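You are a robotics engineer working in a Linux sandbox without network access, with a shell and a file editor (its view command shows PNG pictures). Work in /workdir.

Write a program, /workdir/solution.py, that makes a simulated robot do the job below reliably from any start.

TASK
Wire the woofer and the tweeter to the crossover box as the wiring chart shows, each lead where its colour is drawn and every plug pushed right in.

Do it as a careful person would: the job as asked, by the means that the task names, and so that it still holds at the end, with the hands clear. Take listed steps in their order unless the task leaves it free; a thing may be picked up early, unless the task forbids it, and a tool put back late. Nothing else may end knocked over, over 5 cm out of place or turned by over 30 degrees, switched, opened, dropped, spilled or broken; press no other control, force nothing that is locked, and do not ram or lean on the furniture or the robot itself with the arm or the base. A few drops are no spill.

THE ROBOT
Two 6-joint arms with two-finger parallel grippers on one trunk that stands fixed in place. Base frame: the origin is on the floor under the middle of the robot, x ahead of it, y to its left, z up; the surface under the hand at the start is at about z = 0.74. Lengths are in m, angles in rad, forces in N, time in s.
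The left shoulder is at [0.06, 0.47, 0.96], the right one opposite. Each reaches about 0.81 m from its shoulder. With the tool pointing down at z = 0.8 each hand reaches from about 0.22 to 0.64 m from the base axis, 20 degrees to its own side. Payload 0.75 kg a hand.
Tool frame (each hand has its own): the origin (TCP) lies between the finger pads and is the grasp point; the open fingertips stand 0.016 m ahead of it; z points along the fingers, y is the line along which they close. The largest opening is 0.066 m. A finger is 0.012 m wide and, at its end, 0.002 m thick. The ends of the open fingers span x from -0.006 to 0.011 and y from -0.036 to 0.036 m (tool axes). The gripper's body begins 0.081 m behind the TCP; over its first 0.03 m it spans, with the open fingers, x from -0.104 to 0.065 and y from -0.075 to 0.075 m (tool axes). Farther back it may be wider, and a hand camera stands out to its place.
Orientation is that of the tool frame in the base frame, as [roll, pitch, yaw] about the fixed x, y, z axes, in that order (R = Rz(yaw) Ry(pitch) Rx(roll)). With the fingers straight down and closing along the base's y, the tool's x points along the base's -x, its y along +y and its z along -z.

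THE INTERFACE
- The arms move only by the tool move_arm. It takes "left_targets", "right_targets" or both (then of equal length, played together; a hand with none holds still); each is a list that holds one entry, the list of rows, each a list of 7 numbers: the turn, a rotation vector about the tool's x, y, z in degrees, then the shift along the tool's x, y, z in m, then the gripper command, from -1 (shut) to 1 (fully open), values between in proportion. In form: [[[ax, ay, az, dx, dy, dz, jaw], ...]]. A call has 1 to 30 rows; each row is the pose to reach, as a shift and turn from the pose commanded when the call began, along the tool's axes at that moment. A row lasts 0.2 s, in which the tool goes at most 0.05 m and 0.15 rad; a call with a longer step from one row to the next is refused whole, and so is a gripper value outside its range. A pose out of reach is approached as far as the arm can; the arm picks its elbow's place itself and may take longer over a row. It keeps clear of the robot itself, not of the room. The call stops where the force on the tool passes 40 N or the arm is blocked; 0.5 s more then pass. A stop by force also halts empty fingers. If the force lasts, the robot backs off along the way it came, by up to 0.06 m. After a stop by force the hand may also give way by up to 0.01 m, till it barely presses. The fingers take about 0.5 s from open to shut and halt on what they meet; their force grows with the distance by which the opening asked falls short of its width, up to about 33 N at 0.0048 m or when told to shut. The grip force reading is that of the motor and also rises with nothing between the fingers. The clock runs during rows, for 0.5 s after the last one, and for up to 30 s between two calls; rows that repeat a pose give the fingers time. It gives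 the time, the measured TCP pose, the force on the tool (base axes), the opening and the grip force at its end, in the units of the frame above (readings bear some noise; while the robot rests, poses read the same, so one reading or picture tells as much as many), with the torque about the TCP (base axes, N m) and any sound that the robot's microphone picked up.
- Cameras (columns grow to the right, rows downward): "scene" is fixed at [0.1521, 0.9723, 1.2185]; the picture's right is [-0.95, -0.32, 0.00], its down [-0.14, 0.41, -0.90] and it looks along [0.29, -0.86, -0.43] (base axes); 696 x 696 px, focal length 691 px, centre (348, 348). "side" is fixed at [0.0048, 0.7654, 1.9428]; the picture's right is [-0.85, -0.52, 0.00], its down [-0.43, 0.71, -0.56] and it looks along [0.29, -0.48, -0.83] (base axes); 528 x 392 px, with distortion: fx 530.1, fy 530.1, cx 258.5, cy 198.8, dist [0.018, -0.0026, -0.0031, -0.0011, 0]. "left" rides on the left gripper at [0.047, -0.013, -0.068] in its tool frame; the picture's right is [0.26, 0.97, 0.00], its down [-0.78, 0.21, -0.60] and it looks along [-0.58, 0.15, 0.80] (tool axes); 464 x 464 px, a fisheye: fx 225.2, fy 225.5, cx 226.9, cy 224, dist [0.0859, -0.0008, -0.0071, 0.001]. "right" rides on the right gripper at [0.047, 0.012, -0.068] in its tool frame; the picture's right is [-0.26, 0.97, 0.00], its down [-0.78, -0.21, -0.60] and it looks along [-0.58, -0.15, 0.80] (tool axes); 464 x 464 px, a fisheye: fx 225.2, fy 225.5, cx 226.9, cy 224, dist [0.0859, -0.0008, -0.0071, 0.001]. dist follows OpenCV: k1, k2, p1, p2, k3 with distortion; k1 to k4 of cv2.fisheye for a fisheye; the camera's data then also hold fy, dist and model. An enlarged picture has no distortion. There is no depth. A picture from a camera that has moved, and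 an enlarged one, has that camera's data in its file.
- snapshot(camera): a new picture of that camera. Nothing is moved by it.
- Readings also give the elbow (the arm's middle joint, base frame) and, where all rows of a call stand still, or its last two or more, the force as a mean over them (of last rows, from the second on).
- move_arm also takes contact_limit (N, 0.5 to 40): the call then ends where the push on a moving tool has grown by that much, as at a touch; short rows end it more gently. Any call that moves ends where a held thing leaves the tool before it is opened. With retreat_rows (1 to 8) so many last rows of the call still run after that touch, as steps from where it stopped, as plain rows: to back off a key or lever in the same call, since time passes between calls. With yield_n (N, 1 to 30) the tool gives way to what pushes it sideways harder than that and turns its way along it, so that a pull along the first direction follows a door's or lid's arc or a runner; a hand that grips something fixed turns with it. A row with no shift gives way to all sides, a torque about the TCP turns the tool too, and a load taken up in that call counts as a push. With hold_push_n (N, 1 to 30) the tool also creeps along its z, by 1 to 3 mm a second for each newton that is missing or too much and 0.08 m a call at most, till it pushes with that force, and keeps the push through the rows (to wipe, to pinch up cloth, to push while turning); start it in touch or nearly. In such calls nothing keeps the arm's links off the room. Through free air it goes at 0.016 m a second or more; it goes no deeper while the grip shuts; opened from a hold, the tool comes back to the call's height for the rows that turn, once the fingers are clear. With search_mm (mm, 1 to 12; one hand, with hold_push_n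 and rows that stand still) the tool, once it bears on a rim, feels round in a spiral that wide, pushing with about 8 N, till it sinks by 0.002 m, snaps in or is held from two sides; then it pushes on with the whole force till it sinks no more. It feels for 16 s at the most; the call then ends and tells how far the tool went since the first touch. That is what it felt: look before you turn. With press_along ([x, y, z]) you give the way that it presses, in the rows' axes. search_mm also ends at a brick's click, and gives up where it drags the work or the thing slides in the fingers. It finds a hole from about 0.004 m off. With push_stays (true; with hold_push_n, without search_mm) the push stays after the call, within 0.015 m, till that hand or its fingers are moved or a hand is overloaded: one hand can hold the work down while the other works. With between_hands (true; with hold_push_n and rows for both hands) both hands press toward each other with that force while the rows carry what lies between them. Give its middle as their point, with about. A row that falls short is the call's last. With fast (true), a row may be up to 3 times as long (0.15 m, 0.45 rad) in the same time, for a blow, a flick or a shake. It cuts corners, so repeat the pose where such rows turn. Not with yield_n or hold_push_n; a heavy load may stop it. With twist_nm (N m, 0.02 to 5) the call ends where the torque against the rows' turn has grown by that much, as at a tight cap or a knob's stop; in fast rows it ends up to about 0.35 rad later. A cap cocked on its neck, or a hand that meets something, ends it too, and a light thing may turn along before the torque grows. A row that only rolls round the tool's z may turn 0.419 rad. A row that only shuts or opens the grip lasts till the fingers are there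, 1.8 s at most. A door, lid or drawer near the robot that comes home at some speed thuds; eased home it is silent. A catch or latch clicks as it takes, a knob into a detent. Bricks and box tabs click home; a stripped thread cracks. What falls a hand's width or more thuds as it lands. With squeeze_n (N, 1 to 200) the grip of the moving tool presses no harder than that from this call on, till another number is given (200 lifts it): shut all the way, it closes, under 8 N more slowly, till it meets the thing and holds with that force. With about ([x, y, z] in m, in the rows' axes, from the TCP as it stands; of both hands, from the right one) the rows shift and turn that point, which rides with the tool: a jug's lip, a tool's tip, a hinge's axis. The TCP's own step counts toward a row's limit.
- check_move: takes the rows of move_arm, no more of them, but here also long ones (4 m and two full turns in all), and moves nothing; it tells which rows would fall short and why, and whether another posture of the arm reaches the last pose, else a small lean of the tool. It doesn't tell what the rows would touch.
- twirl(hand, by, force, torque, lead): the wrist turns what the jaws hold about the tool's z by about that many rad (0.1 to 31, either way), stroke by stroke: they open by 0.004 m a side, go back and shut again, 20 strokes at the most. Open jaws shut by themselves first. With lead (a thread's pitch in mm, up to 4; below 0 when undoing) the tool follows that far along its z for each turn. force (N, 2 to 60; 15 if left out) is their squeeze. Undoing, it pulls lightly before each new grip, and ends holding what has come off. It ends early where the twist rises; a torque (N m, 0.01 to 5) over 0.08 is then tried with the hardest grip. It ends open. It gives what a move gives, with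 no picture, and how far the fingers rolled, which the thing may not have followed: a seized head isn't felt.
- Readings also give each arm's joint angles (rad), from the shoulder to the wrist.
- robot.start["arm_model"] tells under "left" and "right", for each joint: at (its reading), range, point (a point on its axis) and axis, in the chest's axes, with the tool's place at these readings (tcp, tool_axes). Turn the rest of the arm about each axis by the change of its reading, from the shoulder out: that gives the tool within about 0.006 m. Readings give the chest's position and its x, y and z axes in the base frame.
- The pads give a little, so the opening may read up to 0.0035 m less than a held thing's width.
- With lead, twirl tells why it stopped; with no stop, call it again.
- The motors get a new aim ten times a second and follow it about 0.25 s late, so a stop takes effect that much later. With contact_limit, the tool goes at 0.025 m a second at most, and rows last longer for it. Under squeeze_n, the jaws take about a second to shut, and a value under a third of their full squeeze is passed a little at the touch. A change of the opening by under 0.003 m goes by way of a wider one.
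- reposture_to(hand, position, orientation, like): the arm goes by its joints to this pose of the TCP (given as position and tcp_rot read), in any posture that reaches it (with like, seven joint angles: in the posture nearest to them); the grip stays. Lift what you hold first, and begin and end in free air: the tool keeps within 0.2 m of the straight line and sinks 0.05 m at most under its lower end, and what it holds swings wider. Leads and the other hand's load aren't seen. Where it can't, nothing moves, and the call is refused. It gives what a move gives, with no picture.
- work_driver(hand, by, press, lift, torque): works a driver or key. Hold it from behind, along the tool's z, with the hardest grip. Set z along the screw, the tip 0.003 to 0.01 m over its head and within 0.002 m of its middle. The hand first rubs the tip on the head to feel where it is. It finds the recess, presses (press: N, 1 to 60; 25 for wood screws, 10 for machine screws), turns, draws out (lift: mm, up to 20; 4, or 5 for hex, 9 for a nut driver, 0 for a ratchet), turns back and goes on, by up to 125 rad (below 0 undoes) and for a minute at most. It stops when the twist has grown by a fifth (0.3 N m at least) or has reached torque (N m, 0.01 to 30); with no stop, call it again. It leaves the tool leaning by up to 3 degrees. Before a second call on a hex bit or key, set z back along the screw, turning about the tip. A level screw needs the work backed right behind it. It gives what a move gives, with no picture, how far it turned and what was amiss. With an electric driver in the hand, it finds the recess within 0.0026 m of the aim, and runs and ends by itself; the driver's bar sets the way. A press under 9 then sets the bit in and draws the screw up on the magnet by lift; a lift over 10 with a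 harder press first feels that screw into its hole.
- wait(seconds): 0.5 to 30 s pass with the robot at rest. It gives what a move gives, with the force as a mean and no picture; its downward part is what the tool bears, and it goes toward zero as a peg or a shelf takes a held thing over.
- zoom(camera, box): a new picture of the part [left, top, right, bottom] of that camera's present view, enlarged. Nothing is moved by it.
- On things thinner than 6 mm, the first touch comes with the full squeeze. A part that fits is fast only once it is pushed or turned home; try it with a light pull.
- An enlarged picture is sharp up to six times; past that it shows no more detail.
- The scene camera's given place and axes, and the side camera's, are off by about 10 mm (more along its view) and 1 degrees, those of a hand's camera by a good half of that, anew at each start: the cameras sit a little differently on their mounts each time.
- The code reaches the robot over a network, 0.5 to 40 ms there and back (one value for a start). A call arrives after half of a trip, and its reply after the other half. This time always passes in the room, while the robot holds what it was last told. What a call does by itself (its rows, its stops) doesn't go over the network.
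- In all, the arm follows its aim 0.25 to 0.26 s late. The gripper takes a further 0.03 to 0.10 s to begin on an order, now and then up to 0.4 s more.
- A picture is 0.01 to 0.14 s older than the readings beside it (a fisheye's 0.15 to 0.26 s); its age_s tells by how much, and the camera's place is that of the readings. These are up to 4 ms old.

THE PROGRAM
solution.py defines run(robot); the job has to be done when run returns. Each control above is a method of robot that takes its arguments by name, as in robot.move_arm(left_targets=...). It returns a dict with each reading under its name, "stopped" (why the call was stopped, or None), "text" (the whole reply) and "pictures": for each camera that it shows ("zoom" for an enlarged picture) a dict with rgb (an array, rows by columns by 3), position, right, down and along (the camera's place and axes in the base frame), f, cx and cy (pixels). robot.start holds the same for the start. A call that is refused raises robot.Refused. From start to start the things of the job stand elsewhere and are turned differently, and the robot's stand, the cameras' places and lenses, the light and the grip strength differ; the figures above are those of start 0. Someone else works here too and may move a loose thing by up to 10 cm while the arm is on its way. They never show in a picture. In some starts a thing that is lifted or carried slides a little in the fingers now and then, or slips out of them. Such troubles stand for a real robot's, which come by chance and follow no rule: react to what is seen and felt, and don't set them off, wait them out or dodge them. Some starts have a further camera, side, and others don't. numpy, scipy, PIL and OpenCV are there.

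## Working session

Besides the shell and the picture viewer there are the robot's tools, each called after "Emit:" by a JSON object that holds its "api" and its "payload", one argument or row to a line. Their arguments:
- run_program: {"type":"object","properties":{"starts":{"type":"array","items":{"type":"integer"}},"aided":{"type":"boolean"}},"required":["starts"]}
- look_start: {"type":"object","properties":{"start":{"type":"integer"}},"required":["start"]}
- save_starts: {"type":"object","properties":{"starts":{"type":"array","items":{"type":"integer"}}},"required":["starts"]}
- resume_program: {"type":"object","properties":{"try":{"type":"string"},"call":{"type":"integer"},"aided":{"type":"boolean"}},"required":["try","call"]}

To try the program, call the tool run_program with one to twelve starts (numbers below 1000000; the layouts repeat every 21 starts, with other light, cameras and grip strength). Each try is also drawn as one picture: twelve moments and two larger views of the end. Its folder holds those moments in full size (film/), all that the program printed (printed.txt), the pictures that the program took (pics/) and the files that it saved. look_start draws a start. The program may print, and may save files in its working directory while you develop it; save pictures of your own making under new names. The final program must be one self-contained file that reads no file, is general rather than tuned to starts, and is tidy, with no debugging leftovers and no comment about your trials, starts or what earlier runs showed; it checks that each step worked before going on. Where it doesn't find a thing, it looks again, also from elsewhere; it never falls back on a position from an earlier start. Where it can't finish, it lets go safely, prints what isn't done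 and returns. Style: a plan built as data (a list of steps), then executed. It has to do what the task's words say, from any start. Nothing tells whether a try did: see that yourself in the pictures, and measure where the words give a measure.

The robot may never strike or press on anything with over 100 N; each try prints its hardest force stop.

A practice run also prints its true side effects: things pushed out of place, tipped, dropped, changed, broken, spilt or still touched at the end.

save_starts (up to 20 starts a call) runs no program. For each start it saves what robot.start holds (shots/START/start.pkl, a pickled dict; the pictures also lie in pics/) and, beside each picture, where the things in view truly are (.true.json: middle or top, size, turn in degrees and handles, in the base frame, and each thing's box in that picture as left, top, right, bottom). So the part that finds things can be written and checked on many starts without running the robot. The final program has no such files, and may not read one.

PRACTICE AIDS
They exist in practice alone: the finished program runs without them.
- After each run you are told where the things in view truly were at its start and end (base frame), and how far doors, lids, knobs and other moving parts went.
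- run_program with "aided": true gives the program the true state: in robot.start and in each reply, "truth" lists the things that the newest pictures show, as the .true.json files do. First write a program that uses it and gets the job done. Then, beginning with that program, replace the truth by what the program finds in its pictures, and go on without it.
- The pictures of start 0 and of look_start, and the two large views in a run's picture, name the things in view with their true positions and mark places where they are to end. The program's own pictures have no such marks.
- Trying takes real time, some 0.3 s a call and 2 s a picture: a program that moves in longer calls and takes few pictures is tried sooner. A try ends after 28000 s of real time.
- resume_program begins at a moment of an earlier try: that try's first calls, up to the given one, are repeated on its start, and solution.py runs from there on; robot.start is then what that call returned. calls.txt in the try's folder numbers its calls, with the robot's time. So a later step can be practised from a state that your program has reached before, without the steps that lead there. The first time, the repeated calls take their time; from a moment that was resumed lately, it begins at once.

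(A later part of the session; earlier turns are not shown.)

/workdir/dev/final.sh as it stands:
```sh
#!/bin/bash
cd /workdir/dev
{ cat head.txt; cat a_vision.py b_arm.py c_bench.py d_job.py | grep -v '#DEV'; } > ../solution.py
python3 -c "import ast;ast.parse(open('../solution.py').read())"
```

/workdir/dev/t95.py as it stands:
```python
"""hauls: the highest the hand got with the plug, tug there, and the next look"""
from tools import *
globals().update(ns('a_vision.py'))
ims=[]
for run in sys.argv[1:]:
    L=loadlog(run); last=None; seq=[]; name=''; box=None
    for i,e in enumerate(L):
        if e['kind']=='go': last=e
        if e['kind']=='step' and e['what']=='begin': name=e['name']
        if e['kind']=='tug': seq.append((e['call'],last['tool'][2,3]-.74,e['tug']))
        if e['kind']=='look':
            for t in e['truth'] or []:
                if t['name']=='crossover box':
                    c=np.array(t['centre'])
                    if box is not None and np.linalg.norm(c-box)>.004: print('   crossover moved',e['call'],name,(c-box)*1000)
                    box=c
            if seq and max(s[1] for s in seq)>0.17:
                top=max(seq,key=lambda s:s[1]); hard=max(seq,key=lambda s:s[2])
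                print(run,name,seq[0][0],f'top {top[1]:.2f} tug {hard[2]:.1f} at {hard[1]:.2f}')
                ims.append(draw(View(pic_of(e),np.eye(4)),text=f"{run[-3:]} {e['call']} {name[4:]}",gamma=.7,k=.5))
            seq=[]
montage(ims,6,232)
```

Emit:
{"api": "run_program", "payload": {
  "starts": [504,507,510,513,516,520],
  "aided": true
}}

```text
start 504: the program ran to its end; ended at 1139 s after 908 calls; force stops 0; side effects: none; picture: runs/047_start504/film.png
truly, at the start (base frame, m): red test lead middle [0.346, 0.389, 0.743]; red plug middle [0.413, 0.482, 0.746], turned -56.0 degrees; red plug middle [0.457, 0.415, 0.746], turned -56.0 degrees; black test lead middle [0.321, 0.172, 0.743]; black plug middle [0.385, 0.268, 0.746], turned -54.0 degrees; black plug middle [0.432, 0.203, 0.746], turned -54.0 degrees; yellow test lead middle [0.337, 0.053, 0.743]; yellow plug middle [0.441, 0.101, 0.746], turned -85.0 degrees; yellow plug middle [0.447, 0.022, 0.746], turned -85.0 degrees; blue test lead middle [0.26, -0.128, 0.742]; blue plug middle [0.357, -0.067, 0.746], turned -78.0 degrees; blue plug middle [0.374, -0.145, 0.746], turned -78.0 degrees; tweeter test box middle [0.597, -0.122, 0.784], turned -89.0 degrees; crossover box middle [0.573, 0.135, 0.782], turned -90.0 degrees; woofer test box middle [0.595, 0.369, 0.784], turned -86.0 degrees
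truly, at the end (base frame, m): red test lead middle [0.391, 0.313, 0.76]; red plug middle [0.508, 0.389, 0.78], turned -86.0 degrees; red plug middle [0.477, 0.224, 0.78], turned -92.0 degrees; black test lead middle [0.393, 0.261, 0.759]; black plug middle [0.511, 0.337, 0.78], turned -86.0 degrees; black plug middle [0.475, 0.172, 0.78], turned -92.0 degrees; yellow test lead middle [0.411, -0.036, 0.775]; yellow plug middle [0.472, 0.096, 0.78], turned -92.0 degrees; yellow plug middle [0.511, -0.148, 0.78], turned -90.0 degrees; blue test lead middle [0.389, -0.033, 0.759]; blue plug middle [0.47, 0.044, 0.78], turned -93.0 degrees; blue plug middle [0.51, -0.097, 0.78], turned -89.0 degrees; thumb nut middle [0.36, -0.435, 0.747], turned -90.0 degrees; thumb nut middle [0.39, -0.51, 0.747], turned -90.0 degrees; grey coil middle [0.44, -0.425, 0.749], turned -65.0 degrees; thumb nut middle [0.46, -0.51, 0.747], turned -90.0 degrees
the blue plug in tweeter +: a lead pulls at the blue plug
the blue plug in tweeter +: not all blue plugs are in sight
the blue plug in tweeter +: another lead seems to be between the fingers with the blue plug
All eight plugs are right in.

start 507: the program ran to its end; ended at 1312 s after 1128 calls; force stops 0; side effects: none; picture: runs/047_start507/film.png
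truly, at the start (base frame, m): red test lead middle [0.316, 0.106, 0.743]; red plug middle [0.404, 0.18, 0.746], turned -70.0 degrees; red plug middle [0.431, 0.104, 0.746], turned -70.0 degrees; black test lead middle [0.272, -0.022, 0.743]; black plug middle [0.384, -0.002, 0.746], turned -97.0 degrees; black plug middle [0.372, -0.085, 0.747], turned -104.0 degrees; yellow test lead middle [0.32, -0.128, 0.743]; yellow plug middle [0.431, -0.126, 0.746], turned -110.0 degrees; yellow plug middle [0.411, -0.205, 0.746], turned -111.0 degrees; blue test lead middle [0.284, -0.259, 0.743]; blue plug middle [0.398, -0.251, 0.746], turned -106.0 degrees; blue plug middle [0.376, -0.328, 0.746], turned -106.0 degrees; crossover box middle [0.588, -0.069, 0.782], turned -89.0 degrees; tweeter test box middle [0.595, -0.325, 0.784], turned -93.0 degrees; woofer test box middle [0.6, 0.185, 0.784], turned -90.0 degrees
truly, at the end (base frame, m): red test lead middle [0.411, 0.115, 0.759]; red plug middle [0.514, 0.211, 0.78], turned -90.0 degrees; red plug middle [0.502, 0.018, 0.78], turned -88.0 degrees; black test lead middle [0.412, 0.063, 0.76]; black plug middle [0.514, 0.159, 0.78], turned -90.0 degrees; black plug middle [0.504, -0.034, 0.78], turned -88.0 degrees; yellow test lead middle [0.417, -0.229, 0.758]; yellow plug middle [0.507, -0.111, 0.78], turned -88.0 degrees; yellow plug middle [0.508, -0.347, 0.78], turned -93.0 degrees; blue test lead middle [0.406, -0.228, 0.759]; blue plug middle [0.508, -0.162, 0.78], turned -88.0 degrees; blue plug middle [0.51, -0.295, 0.78], turned -93.0 degrees; new diaphragm middle [0.385, 0.555, 0.748], turned -98.0 degrees; thumb nut middle [0.36, -0.635, 0.747], turned -90.0 degrees; grey coil middle [0.44, -0.625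, 0.749], turned -65.0 degrees; reject tray middle [0.525, 0.535, 0.752], turned -90.0 degrees
the black plug in LOW -: a lead pulls at the black plug
the blue plug in tweeter +: another lead seems to be between the fingers with the blue plug
the blue plug in tweeter +: the fingers are 15 mm apart, which is not the width of a plug
the blue plug in tweeter +: the fingers are 15 mm apart, which is not the width of a plug
the blue plug in tweeter +: the fingers are 15 mm apart, which is not the width of a plug
All eight plugs are right in.

start 510: the program ran to its end; ended at 1104 s after 918 calls; force stops 0; side effects: none; picture: runs/047_start510/film.png
truly, at the start (base frame, m): red test lead middle [0.354, 0.295, 0.745]; red plug middle [0.432, 0.381, 0.746], turned -65.0 degrees; red plug middle [0.467, 0.309, 0.746], turned -61.0 degrees; black test lead middle [0.362, 0.241, 0.743]; black plug middle [0.477, 0.236, 0.746], turned -112.0 degrees; black plug middle [0.446, 0.162, 0.746], turned -113.0 degrees; yellow test lead middle [0.366, 0.015, 0.743]; yellow plug middle [0.475, 0.05, 0.746], turned -93.0 degrees; yellow plug middle [0.472, -0.03, 0.746], turned -93.0 degrees; blue test lead middle [0.366, -0.144, 0.743]; blue plug middle [0.468, -0.09, 0.746], turned -82.0 degrees; blue plug middle [0.478, -0.169, 0.746], turned -82.0 degrees; tweeter test box middle [0.644, -0.13, 0.784], turned -95.0 degrees; woofer test box middle [0.63, 0.389, 0.784], turned -91.0 degrees; crossover box middle [0.65, 0.135, 0.782], turned -90.0 degrees; thumb nut middle [0.41, -0.435, 0.747], turned -90.0 degrees
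truly, at the end (base frame, m): red test lead middle [0.456, 0.315, 0.759]; red plug middle [0.544, 0.416, 0.78], turned -90.0 degrees; red plug middle [0.564, 0.228, 0.78], turned -91.0 degrees; black test lead middle [0.456, 0.266, 0.758]; black plug middle [0.544, 0.364, 0.78], turned -91.0 degrees; black plug middle [0.562, 0.176, 0.78], turned -91.0 degrees; yellow test lead middle [0.471, -0.023, 0.761]; yellow plug middle [0.561, 0.1, 0.78], turned -91.0 degrees; yellow plug middle [0.556, -0.149, 0.78], turned -95.0 degrees; blue test lead middle [0.457, -0.024, 0.758]; blue plug middle [0.559, 0.048, 0.78], turned -91.0 degrees; blue plug middle [0.56, -0.097, 0.78], turned -95.0 degrees; thumb nut middle [0.41, -0.435, 0.747], turned -90.0 degrees; thumb nut middle [0.44, -0.51, 0.747], turned -90.0 degrees; grey coil middle [0.49, -0.425, 0.749], turned -65.0 degrees; thumb nut middle [0.51, -0.51, 0.747], turned -90.0 degrees
the blue plug in tweeter +: the left arm fell short
letting go: a lead pulls at the blue plug
the black plug in woofer -: the black plug is not where it lay
All eight plugs are right in.

start 513: the program ran to its end; ended at 1061 s after 916 calls; force stops 0; side effects: none; picture: runs/047_start513/film.png
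truly, at the start (base frame, m): red test lead middle [0.342, 0.136, 0.743]; red plug middle [0.445, 0.187, 0.746], turned -84.0 degrees; red plug middle [0.453, 0.107, 0.746], turned -84.0 degrees; black test lead middle [0.357, -0.044, 0.743]; black plug middle [0.446, 0.028, 0.746], turned -71.0 degrees; black plug middle [0.472, -0.048, 0.746], turned -71.0 degrees; yellow test lead middle [0.347, -0.166, 0.743]; yellow plug middle [0.439, -0.097, 0.746], turned -73.0 degrees; yellow plug middle [0.462, -0.173, 0.746], turned -73.0 degrees; blue test lead middle [0.406, -0.317, 0.743]; blue plug middle [0.518, -0.342, 0.746], turned -123.0 degrees; blue plug middle [0.475, -0.409, 0.746], turned -123.0 degrees; woofer test box middle [0.643, 0.193, 0.784], turned -92.0 degrees
truly, at the end (base frame, m): red test lead middle [0.464, 0.122, 0.758]; red plug middle [0.557, 0.221, 0.78], turned -92.0 degrees; red plug middle [0.564, 0.025, 0.78], turned -90.0 degrees; black test lead middle [0.463, 0.071, 0.758]; black plug middle [0.556, 0.17, 0.78], turned -92.0 degrees; black plug middle [0.564, -0.027, 0.78], turned -90.0 degrees; yellow test lead middle [0.469, -0.214, 0.761]; yellow plug middle [0.564, -0.103, 0.78], turned -90.0 degrees; yellow plug middle [0.563, -0.322, 0.78], turned -90.0 degrees; blue test lead middle [0.459, -0.215, 0.759]; blue plug middle [0.564, -0.155, 0.78], turned -90.0 degrees; blue plug middle [0.563, -0.27, 0.78], turned -90.0 degrees; new diaphragm middle [0.435, 0.555, 0.748], turned -98.0 degrees; thumb nut middle [0.41, -0.635, 0.747], turned -90.0 degrees; reject tray middle [0.575, 0.535, 0.752], turned -90.0 degrees; thumb nut middle [0.44, -0.71, 0.747], turned -90.0 degrees
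the black plug in LOW -: the black plug sits too steeply in the fingers
All eight plugs are right in.

start 516: the program ran to its end; ended at 1054 s after 941 calls; force stops 0; side effects: none; picture: runs/047_start516/film.png
truly, at the start (base frame, m): red test lead middle [0.257, 0.286, 0.743]; red plug middle [0.371, 0.278, 0.746], turned -114.0 degrees; red plug middle [0.338, 0.205, 0.746], turned -114.0 degrees; black test lead middle [0.246, 0.054, 0.744]; black plug middle [0.343, 0.114, 0.746], turned -78.0 degrees; black plug middle [0.359, 0.037, 0.746], turned -79.0 degrees; yellow test lead middle [0.256, -0.032, 0.744]; yellow plug middle [0.367, -0.051, 0.746], turned -117.0 degrees; yellow plug middle [0.332, -0.12, 0.746], turned -121.0 degrees; blue test lead middle [0.287, -0.18, 0.743]; blue plug middle [0.401, -0.194, 0.746], turned -117.0 degrees; blue plug middle [0.364, -0.265, 0.746], turned -117.0 degrees; crossover box middle [0.534, -0.027, 0.782], turned -93.0 degrees; tweeter test box middle [0.547, -0.264, 0.784], turned -90.0 degrees; woofer test box middle [0.523, 0.225, 0.784], turned -93.0 degrees
truly, at the end (base frame, m): red test lead middle [0.348, 0.16, 0.759]; red plug middle [0.438, 0.255, 0.78], turned -92.0 degrees; red plug middle [0.453, 0.067, 0.78], turned -93.0 degrees; black test lead middle [0.345, 0.11, 0.76]; black plug middle [0.436, 0.203, 0.78], turned -92.0 degrees; black plug middle [0.45, 0.015, 0.78], turned -93.0 degrees; yellow test lead middle [0.365, -0.184, 0.758]; yellow plug middle [0.446, -0.061, 0.78], turned -93.0 degrees; yellow plug middle [0.461, -0.29, 0.78], turned -90.0 degrees; blue test lead middle [0.371, -0.202, 0.771]; blue plug middle [0.443, -0.112, 0.78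], turned -93.0 degrees; blue plug middle [0.461, -0.238, 0.78], turned -90.0 degrees; thumb nut middle [0.31, -0.585, 0.747], turned -90.0 degrees; grey coil middle [0.39, -0.575, 0.749], turned -65.0 degrees; new diaphragm middle [0.335, 0.605, 0.748], turned -98.0 degrees; cream coil middle [0.485, -0.555, 0.753], turned -105.0 degrees
the blue plug in tweeter +: another lead seems to be between the fingers with the blue plug
the blue plug in tweeter +: another lead seems to be between the fingers with the blue plug
the blue plug in HIGH -: another lead seems to be between the fingers with the blue plug
the yellow plug in HIGH +: another lead seems to be between the fingers with the yellow plug
the yellow plug in HIGH +: the yellow plug is not where it lay
All eight plugs are right in.

start 520: the program ran to its end; ended at 920 s after 837 calls; force stops 0; side effects: none; picture: runs/047_start520/film.png
truly, at the start (base frame, m): red test lead middle [0.309, 0.138, 0.743]; red plug middle [0.391, 0.218, 0.746], turned -66.0 degrees; red plug middle [0.423, 0.145, 0.746], turned -66.0 degrees; black test lead middle [0.314, -0.042, 0.743]; black plug middle [0.381, 0.051, 0.746], turned -56.0 degrees; black plug middle [0.426, -0.015, 0.746], turned -56.0 degrees; yellow test lead middle [0.349, -0.208, 0.743]; yellow plug middle [0.452, -0.155, 0.746], turned -83.0 degrees; yellow plug middle [0.461, -0.234, 0.746], turned -83.0 degrees; blue test lead middle [0.324, -0.404, 0.743]; blue plug middle [0.418, -0.338, 0.746], turned -75.0 degrees; blue plug middle [0.438, -0.415, 0.746], turned -75.0 degrees; tweeter test box middle [0.584, -0.315, 0.784], turned -89.0 degrees; woofer test box middle [0.576, 0.177, 0.784], turned -92.0 degrees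; crossover box middle [0.585, -0.069, 0.782], turned -94.0 degrees
truly, at the end (base frame, m): red test lead middle [0.399, 0.116, 0.759]; red plug middle [0.49, 0.205, 0.78], turned -91.0 degrees; red plug middle [0.506, 0.026, 0.78], turned -94.0 degrees; black test lead middle [0.396, 0.063, 0.76]; black plug middle [0.489, 0.153, 0.78], turned -92.0 degrees; black plug middle [0.503, -0.026, 0.78], turned -94.0 degrees; yellow test lead middle [0.411, -0.223, 0.762]; yellow plug middle [0.498, -0.102, 0.78], turned -93.0 degrees; yellow plug middle [0.499, -0.343, 0.78], turned -89.0 degrees; blue test lead middle [0.394, -0.223, 0.758]; blue plug middle [0.495, -0.154, 0.78], turned -94.0 degrees; blue plug middle [0.498, -0.291, 0.78], turned -89.0 degrees; new diaphragm middle [0.385, 0.555, 0.748], turned -98.0 degrees; thumb nut middle [0.36, -0.635, 0.747], turned -90.0 degrees; grey coil middle [0.44, -0.625, 0.749], turned -65.0 degrees; reject tray middle [0.525, 0.535, 0.752], turned -90.0 degrees
All eight plugs are right in.
```

```bash
cd /workdir/dev; cp old/036/solution_final.py ../solution.py; python3 tl.py 047_start507 | grep -n -B8 -A12 "15 mm" | head -70; python3 tl.py 047_start510 | grep -B6 -A10 "fell short"; python3 t95.py 047_start504 047_start507 047_start510 047_start513 047_start516 047_start520
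```

```text
48-522 t=591 the blue plug in tweeter +
49-    524 gap 5  0.97 [ 0.1 -0.  -0.  -0.7  0.  -0.4]
50-    564 lay [435. -51. 839.] -> [ 411. -131.]
51-    574 hold right cost 0.09 lean 0 pitch 16 skew 0 op 25 at [ 445. -157.] -6
52-    588 TROUBLE the blue plug in tweeter +: another lead seems to be between the fingers with the blue plug
53-    589 lay [ 397. -151.  793.] -> [ 455. -291.]
54-603 t=675 the blue plug in tweeter +
55-    605 hold right cost 0.10 lean 0 pitch 16 skew 0 op 25 at [ 452. -293.] -6
56:    617 TROUBLE the blue plug in tweeter +: the fingers are 15 mm apart, which is not the width of a plug
57-    618 lay [ 436. -289.  794.] -> [ 411. -309.]
58-627 t=707 the blue plug in tweeter +
59-    631 hold right cost 0.00 lean 0 pitch 3 skew 0 op 25 at [ 411. -311.] -8
60-    643 lay [ 412. -311.  792.] -> [ 433. -371.]
61-    653 hold right cost 0.21 lean 0 pitch 16 skew -12 op 25 at [ 428. -373.] -4
62:    666 TROUBLE the blue plug in tweeter +: the fingers are 15 mm apart, which is not the width of a plug
63-    667 lay [ 381. -366.  794.] -> [ 433. -426.]
64-678 t=773 the blue plug in tweeter +
65-    680 hold right cost 0.27 lean 0 pitch 16 skew -12 op 25 at [ 433. -427.] -7
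66:    693 TROUBLE the blue plug in tweeter +: the fingers are 15 mm apart, which is not the width of a plug
67-    694 lay [ 387. -421.  793.] -> [ 477. -501.]
68-709 t=810 the yellow plug in tweeter -
69-    711 gap 4  0.98 [ 0.1 -0.  -0.   1.6 -0.  -0.6]
70-    751 lay [432. -42. 838.] -> [453. -82.]
71-    752 tug 3.3 [-3.9 -6.7 -0.5]
72-    761 hold right cost 0.09 lean 0 pitch 16 skew 0 op 25 at [ 440. -144.] -23
73-    793-806 run->[-1.4 -0.3  0.6] push n=10 end [17.7  0.4  0.2] F [-12.  -2.   1.] minFx -12 owed 5.9
74-    811 gap 7  0.97 [ 0.   0.1  0.   0.5  0.  -0.3]
75-811 t=909 a look at tweeter
76-    813 gap 6  0.00 [0. 0. 0. 0. 0. 0.]
77-    813 gap 7  0.97 [-0.1  0.1 -0.   5.5 -0.1 -0.5]
78-813 t=911 a look at HIGH
    457-470 run->[-1.8  0.3  0.8] push n=10 end [17.  -0.5  0.3] F [-13.   2.   4.] minFx -13 owed 6.2
    475 gap 5  1.00 [ -0.   -0.    0.  -10.    0.1   0.5]
475 t=541 the plug for tweeter - out of the way
477 t=544 the blue plug in tweeter +
    479 gap 5  0.90 [ -0.2   0.1  -0.  -14.3  -0.1   0.5]
    501 tug 3.4 [-6.5  7.5 -5. ]
    503 TROUBLE the blue plug in tweeter +: the left arm fell short
    504 lay [ 514.   33. 1083.] -> [514.  33.]
    505 tug 5.1 [  5.5 -10.    2.4]
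    512 TROUBLE letting go: a lead pulls at the blue plug
512 t=587 the blue plug in tweeter +
    523 hold right cost 0.33 lean 10 pitch 21 skew 12 op 25 at [456. -43.] -28
    550-564 run->[-2.  -0.1  0.4] push n=11 end [17.7  0.1  0.1] F [-15.  -5.   2.] minFx -15 owed 7.8
    569 gap 6  1.00 [-0.1  0.1  0.  11.   0.2 -0.1]
569 t=662 the yellow plug in tweeter -
    572 gap 4  1.00 [ 0.1 -0.1  0.1  3.9 -0.  -0.2]
    596 tug 5.1 [-5.6  9.  -5.7]
047_start504 the black plug in LOW - 97 top 0.42 tug 1.2 at 0.35
047_start504 the red plug in LOW + 195 top 0.41 tug 0.2 at 0.32
047_start504 the yellow plug in tweeter - 398 top 0.39 tug 4.6 at 0.33
   crossover moved 556 the blue plug in tweeter + [-12.   3.   0.]
   crossover moved 567 the blue plug in tweeter + [-6. -6.  0.]
   crossover moved 896 the blue plug in HIGH - [ 4. -1.  0.]
047_start507 the red plug in woofer + 58 top 0.42 tug 1.7 at 0.23
047_start507 the black plug in LOW - 260 top 0.39 tug 4.0 at 0.31
047_start507 the blue plug in tweeter + 533 top 0.42 tug 1.7 at 0.32
047_start507 the yellow plug in tweeter - 720 top 0.42 tug 3.3 at 0.10
047_start510 the red plug in woofer + 70 top 0.42 tug 0.4 at 0.09
047_start510 the black plug in LOW - 267 top 0.42 tug 0.8 at 0.39
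047_start510 the blue plug in tweeter + 488 top 0.37 tug 5.1 at 0.32
047_start510 the yellow plug in tweeter - 581 top 0.39 tug 5.1 at 0.39
047_start513 the red plug in woofer + 60 top 0.42 tug 1.7 at 0.13
047_start513 the black plug in LOW - 262 top 0.40 tug 4.7 at 0.36
047_start513 the blue plug in tweeter + 561 top 0.41 tug 2.6 at 0.39
047_start513 the yellow plug in tweeter - 661 top 0.42 tug 2.5 at 0.19
047_start516 the red plug in LOW + 109 top 0.42 tug 1.8 at 0.23
047_start516 the black plug in woofer - 214 top 0.42 tug 3.6 at 0.11
047_start516 the yellow plug in tweeter - 532 top 0.42 tug 2.4 at 0.39
047_start520 the red plug in woofer + 63 top 0.42 tug 1.6 at 0.34
047_start520 the black plug in LOW - 220 top 0.41 tug 4.0 at 0.40
047_start520 the blue plug in tweeter + 474 top 0.42 tug 2.0 at 0.40
047_start520 the yellow plug in tweeter - 571 top 0.42 tug 0.7 at 0.09
```

View /workdir/tmp/m.jpg

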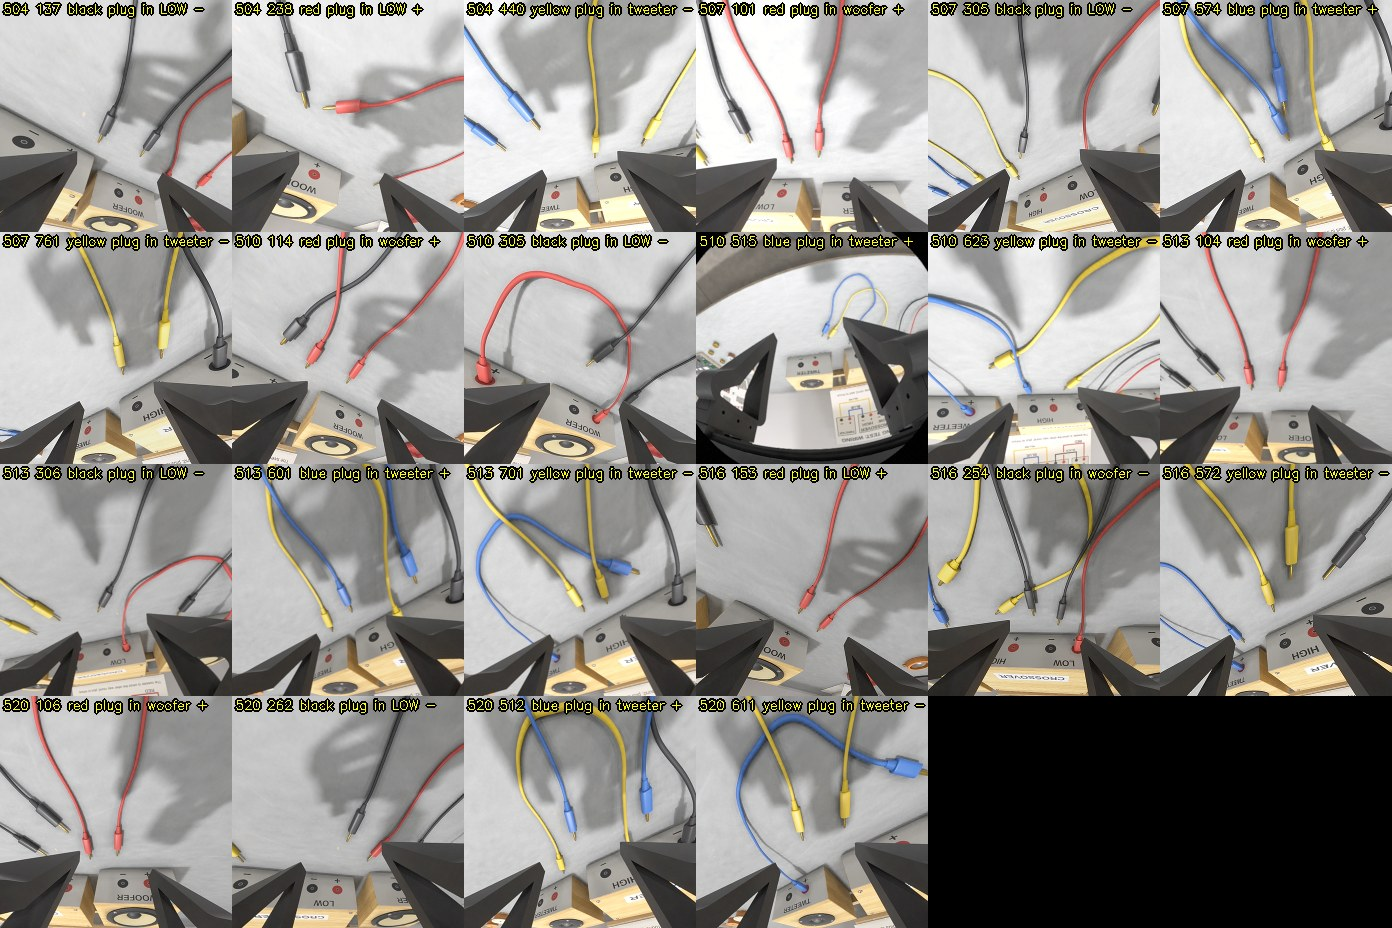

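```bash
cd /workdir/dev; python3 tl.py 047_start507 809 1130| head -40;  python3 show.py 047_start507 585:690 5 320
```

```text
    811 gap 7  0.97 [ 0.   0.1  0.   0.5  0.  -0.3]
811 t=909 a look at tweeter
    813 gap 6  0.00 [0. 0. 0. 0. 0. 0.]
    813 gap 7  0.97 [-0.1  0.1 -0.   5.5 -0.1 -0.5]
813 t=911 a look at HIGH
    815 gap 4  0.00 [0. 0. 0. 0. 0. 0.]
    815 gap 5  0.00 [0. 0. 0. 0. 0. 0.]
815 t=914 a look at LOW
    818 gap 2  0.98 [ -0.1   0.1   0.1 -15.9  -0.    0.1]
    818 gap 3  0.79 [ 0.1 -0.1  0.1 10.8 -0.  -0.4]
818 t=923 a look at woofer
    820 gap 0  0.97 [ 0.3  0.   0.  -4.2 -0.  -0. ]
    820 gap 1  0.08 [ 0.5 -0.3  0.  -0.7  0.1  0.4]
820 t=927 the red plug in woofer +
820 t=927 the plug for woofer - out of the way
820 t=927 the red plug in LOW +
820 t=927 the black plug in woofer -
    822 gap 1  0.12 [-14.6   0.2  -0.   -1.    0.2   0.2]
    824 hold left cost 0.09 lean -0 pitch 16 skew 0 op 25 at [440. 116.] 33
    850-864 run->[-1.9  0.3  0.6] push n=11 end [18.   0.1 -0.2] F [-14.   2.   2.] minFx -14 owed 7.6
    869 gap 1  0.89 [ 0.1  0.1  0.   1.5 -0.1  0.3]
869 t=979 the black plug in LOW -
869 t=979 the plug for HIGH - out of the way
928 t=1088 the yellow plug in HIGH +
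    930 gap 4  0.00 [0. 0. 0. 0. 0. 0.]
    934 hold right cost 0.09 lean 0 pitch 16 skew 0 op 25 at [ 447. -122.] 56
    960-975 run->[-1.2  1.   0.8] push n=12 end [17.8  0.5 -0.2] F [-17.  -2.   5.] minFx -17 owed 11.0
    980 gap 4  0.94 [-0.  -0.  -0.  -0.8 -0.  -0.9]
980 t=1147 the blue plug in HIGH -
    982 gap 5  0.00 [0. 0. 0. 0. 0. 0.]
    988 hold right cost 0.21 lean 0 pitch 16 skew 12 op 25 at [ 445. -498.] 14
    1025-1039 run->[-2.2 -0.1 -0.4] push n=11 end [17.9 -0.  -0.1] F [-17.  -5.   3.] minFx -17 owed 7.4
    1044 gap 5  1.00 [-0.   0.  -0.  -1.7  0.1 -0.8]
1044 t=1210 the plug for tweeter - out of the way
1044 t=1210 the blue plug in tweeter +
    1048 hold right cost 0.00 lean 0 pitch 3 skew 0 op 25 at [ 436. -393.] -60
    1061 lay [ 411. -352.  791.] -> [ 412. -372.]
    1072 hold right cost 0.09 lean 0 pitch 16 skew 0 op 25 at [ 411. -374.] -56
    1098-1112 run->[-1.6  0.2  0.7] push n=11 end [18.4 -0.1 -0.3] F [-16.  -0.   4.] minFx -16 owed 7.5
    1117 gap 6  1.00 [ 0.   0.1 -0.  -0.9 -0.  -0.6]
14 pictures
```

View /workdir/tmp/m.jpg

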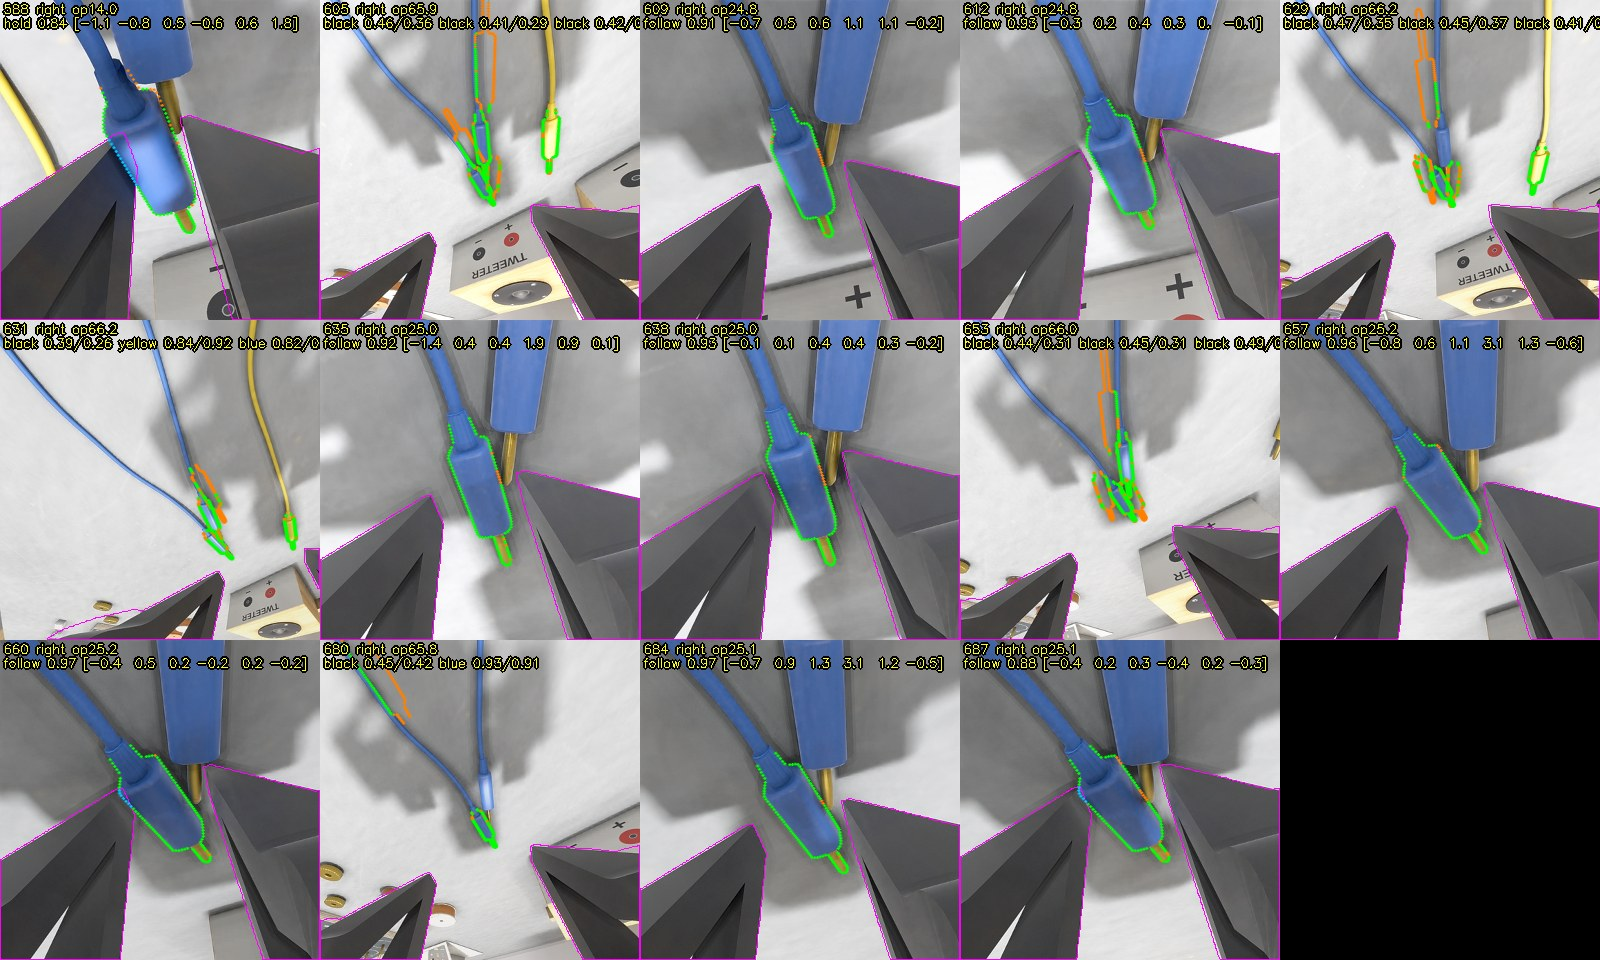

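```bash
cd /workdir/dev; ./final.sh; python3 lint.py; awk 'length>120' ../solution.py | wc -l; wc -l ../solution.py; grep -n "note(\|DEV\|pickle\|open(\|truth" ../solution.py; mkdir -p old/048; cp a_vision.py b_arm.py c_bench.py d_job.py old/048/; cp ../solution.py old/048/solution_final.py; diff old/036/solution_final.py ../solution.py
```

```text
unused top run
def run
False
0
1707 ../solution.py
966a967,968
> # The hand's way with a lead hanging from it, from where the far plug is to lie; y is toward the held plug's socket.
> DANGLING = np.array([[-0.02, 0, 0.2], [0.05, -0.02, 0.41], [0.05, -0.02, 0.34], [0, 0, 0.24], [0, 0.11, 0.12]])
983a986
>         self.takes = Counter()  # for each socket, how often in a row the taking of its plug has been begun
1420c1423
<     def carry(self, corners, pace=0.03):
---
>     def carry(self, corners, pace=0.03, limit=4.0):
1428c1431
<             if arm.tug > 4 + 1.5 * self.snags[hold.index]:
---
>             if arm.tug > limit + 1.5 * self.snags[hold.index]:
1463c1466,1467
<         if self.crossings[self.hold.index] < 3 and covered_share(view, colour, fit.pose) > 0.33:
---
>         crowded = (arm.opening > 12.2 * MM and fit.share < 0.88) or covered_share(view, colour, fit.pose) > 0.33
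>         if crowded and self.crossings[self.hold.index] < 3:
1466c1470
<             raise Trouble(f"another lead has got between the fingers with the {colour} plug")
---
>             raise Trouble(f"another lead seems to be between the fingers with the {colour} plug")
1584c1588
<         """Draws a plug that will not go right in out again, and lays it down."""
---
>         """Draws a plug out of its socket and keeps it in the hand."""
1589a1594,1611
> 
>     def lay_out(self, index):
>         """Lifts a lead by its other end till the plug for a socket hangs free, and lays it out afresh."""
>         colour = self.chart[index]
>         twin = next(end for end in range(8) if self.chart[end] == colour and end != index)
>         if twin in self.gaps:
>             self.inspect(twin)
>         if twin in self.gaps:
>             self.pull_out(twin)
>         else:
>             plug = self.come_over(twin)
>             self.grasp(plug, self.moving_hold(plug, twin))
>         arm, self.loose[colour] = self.hold.arm, []
>         spot = self.free_spot(replace(self.hold, index=index), ())
>         places = spot[:3, 3] + DANGLING * (1, np.sign(index - twin), 1)
>         ways = [[hand_pose(place, pitch=pitch * DEG) for place in places] for pitch in (20, 30, 40, 50)]
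>         self.carry(min(ways, key=lambda way: max(map(arm.strain, way))), limit=6.5)
>         self.loose[colour] = [(LIKELY, spot)]
1599a1622
>             self.lay_down()
1600a1624,1626
>             self.takes[index] += 1
>             if self.takes[index] % 5 == 0:
>                 self.lay_out(index)
1601a1628
>             self.takes[index] = 0
1673c1700
<         for _ in range(3):
---
>         for _ in range(5):
```

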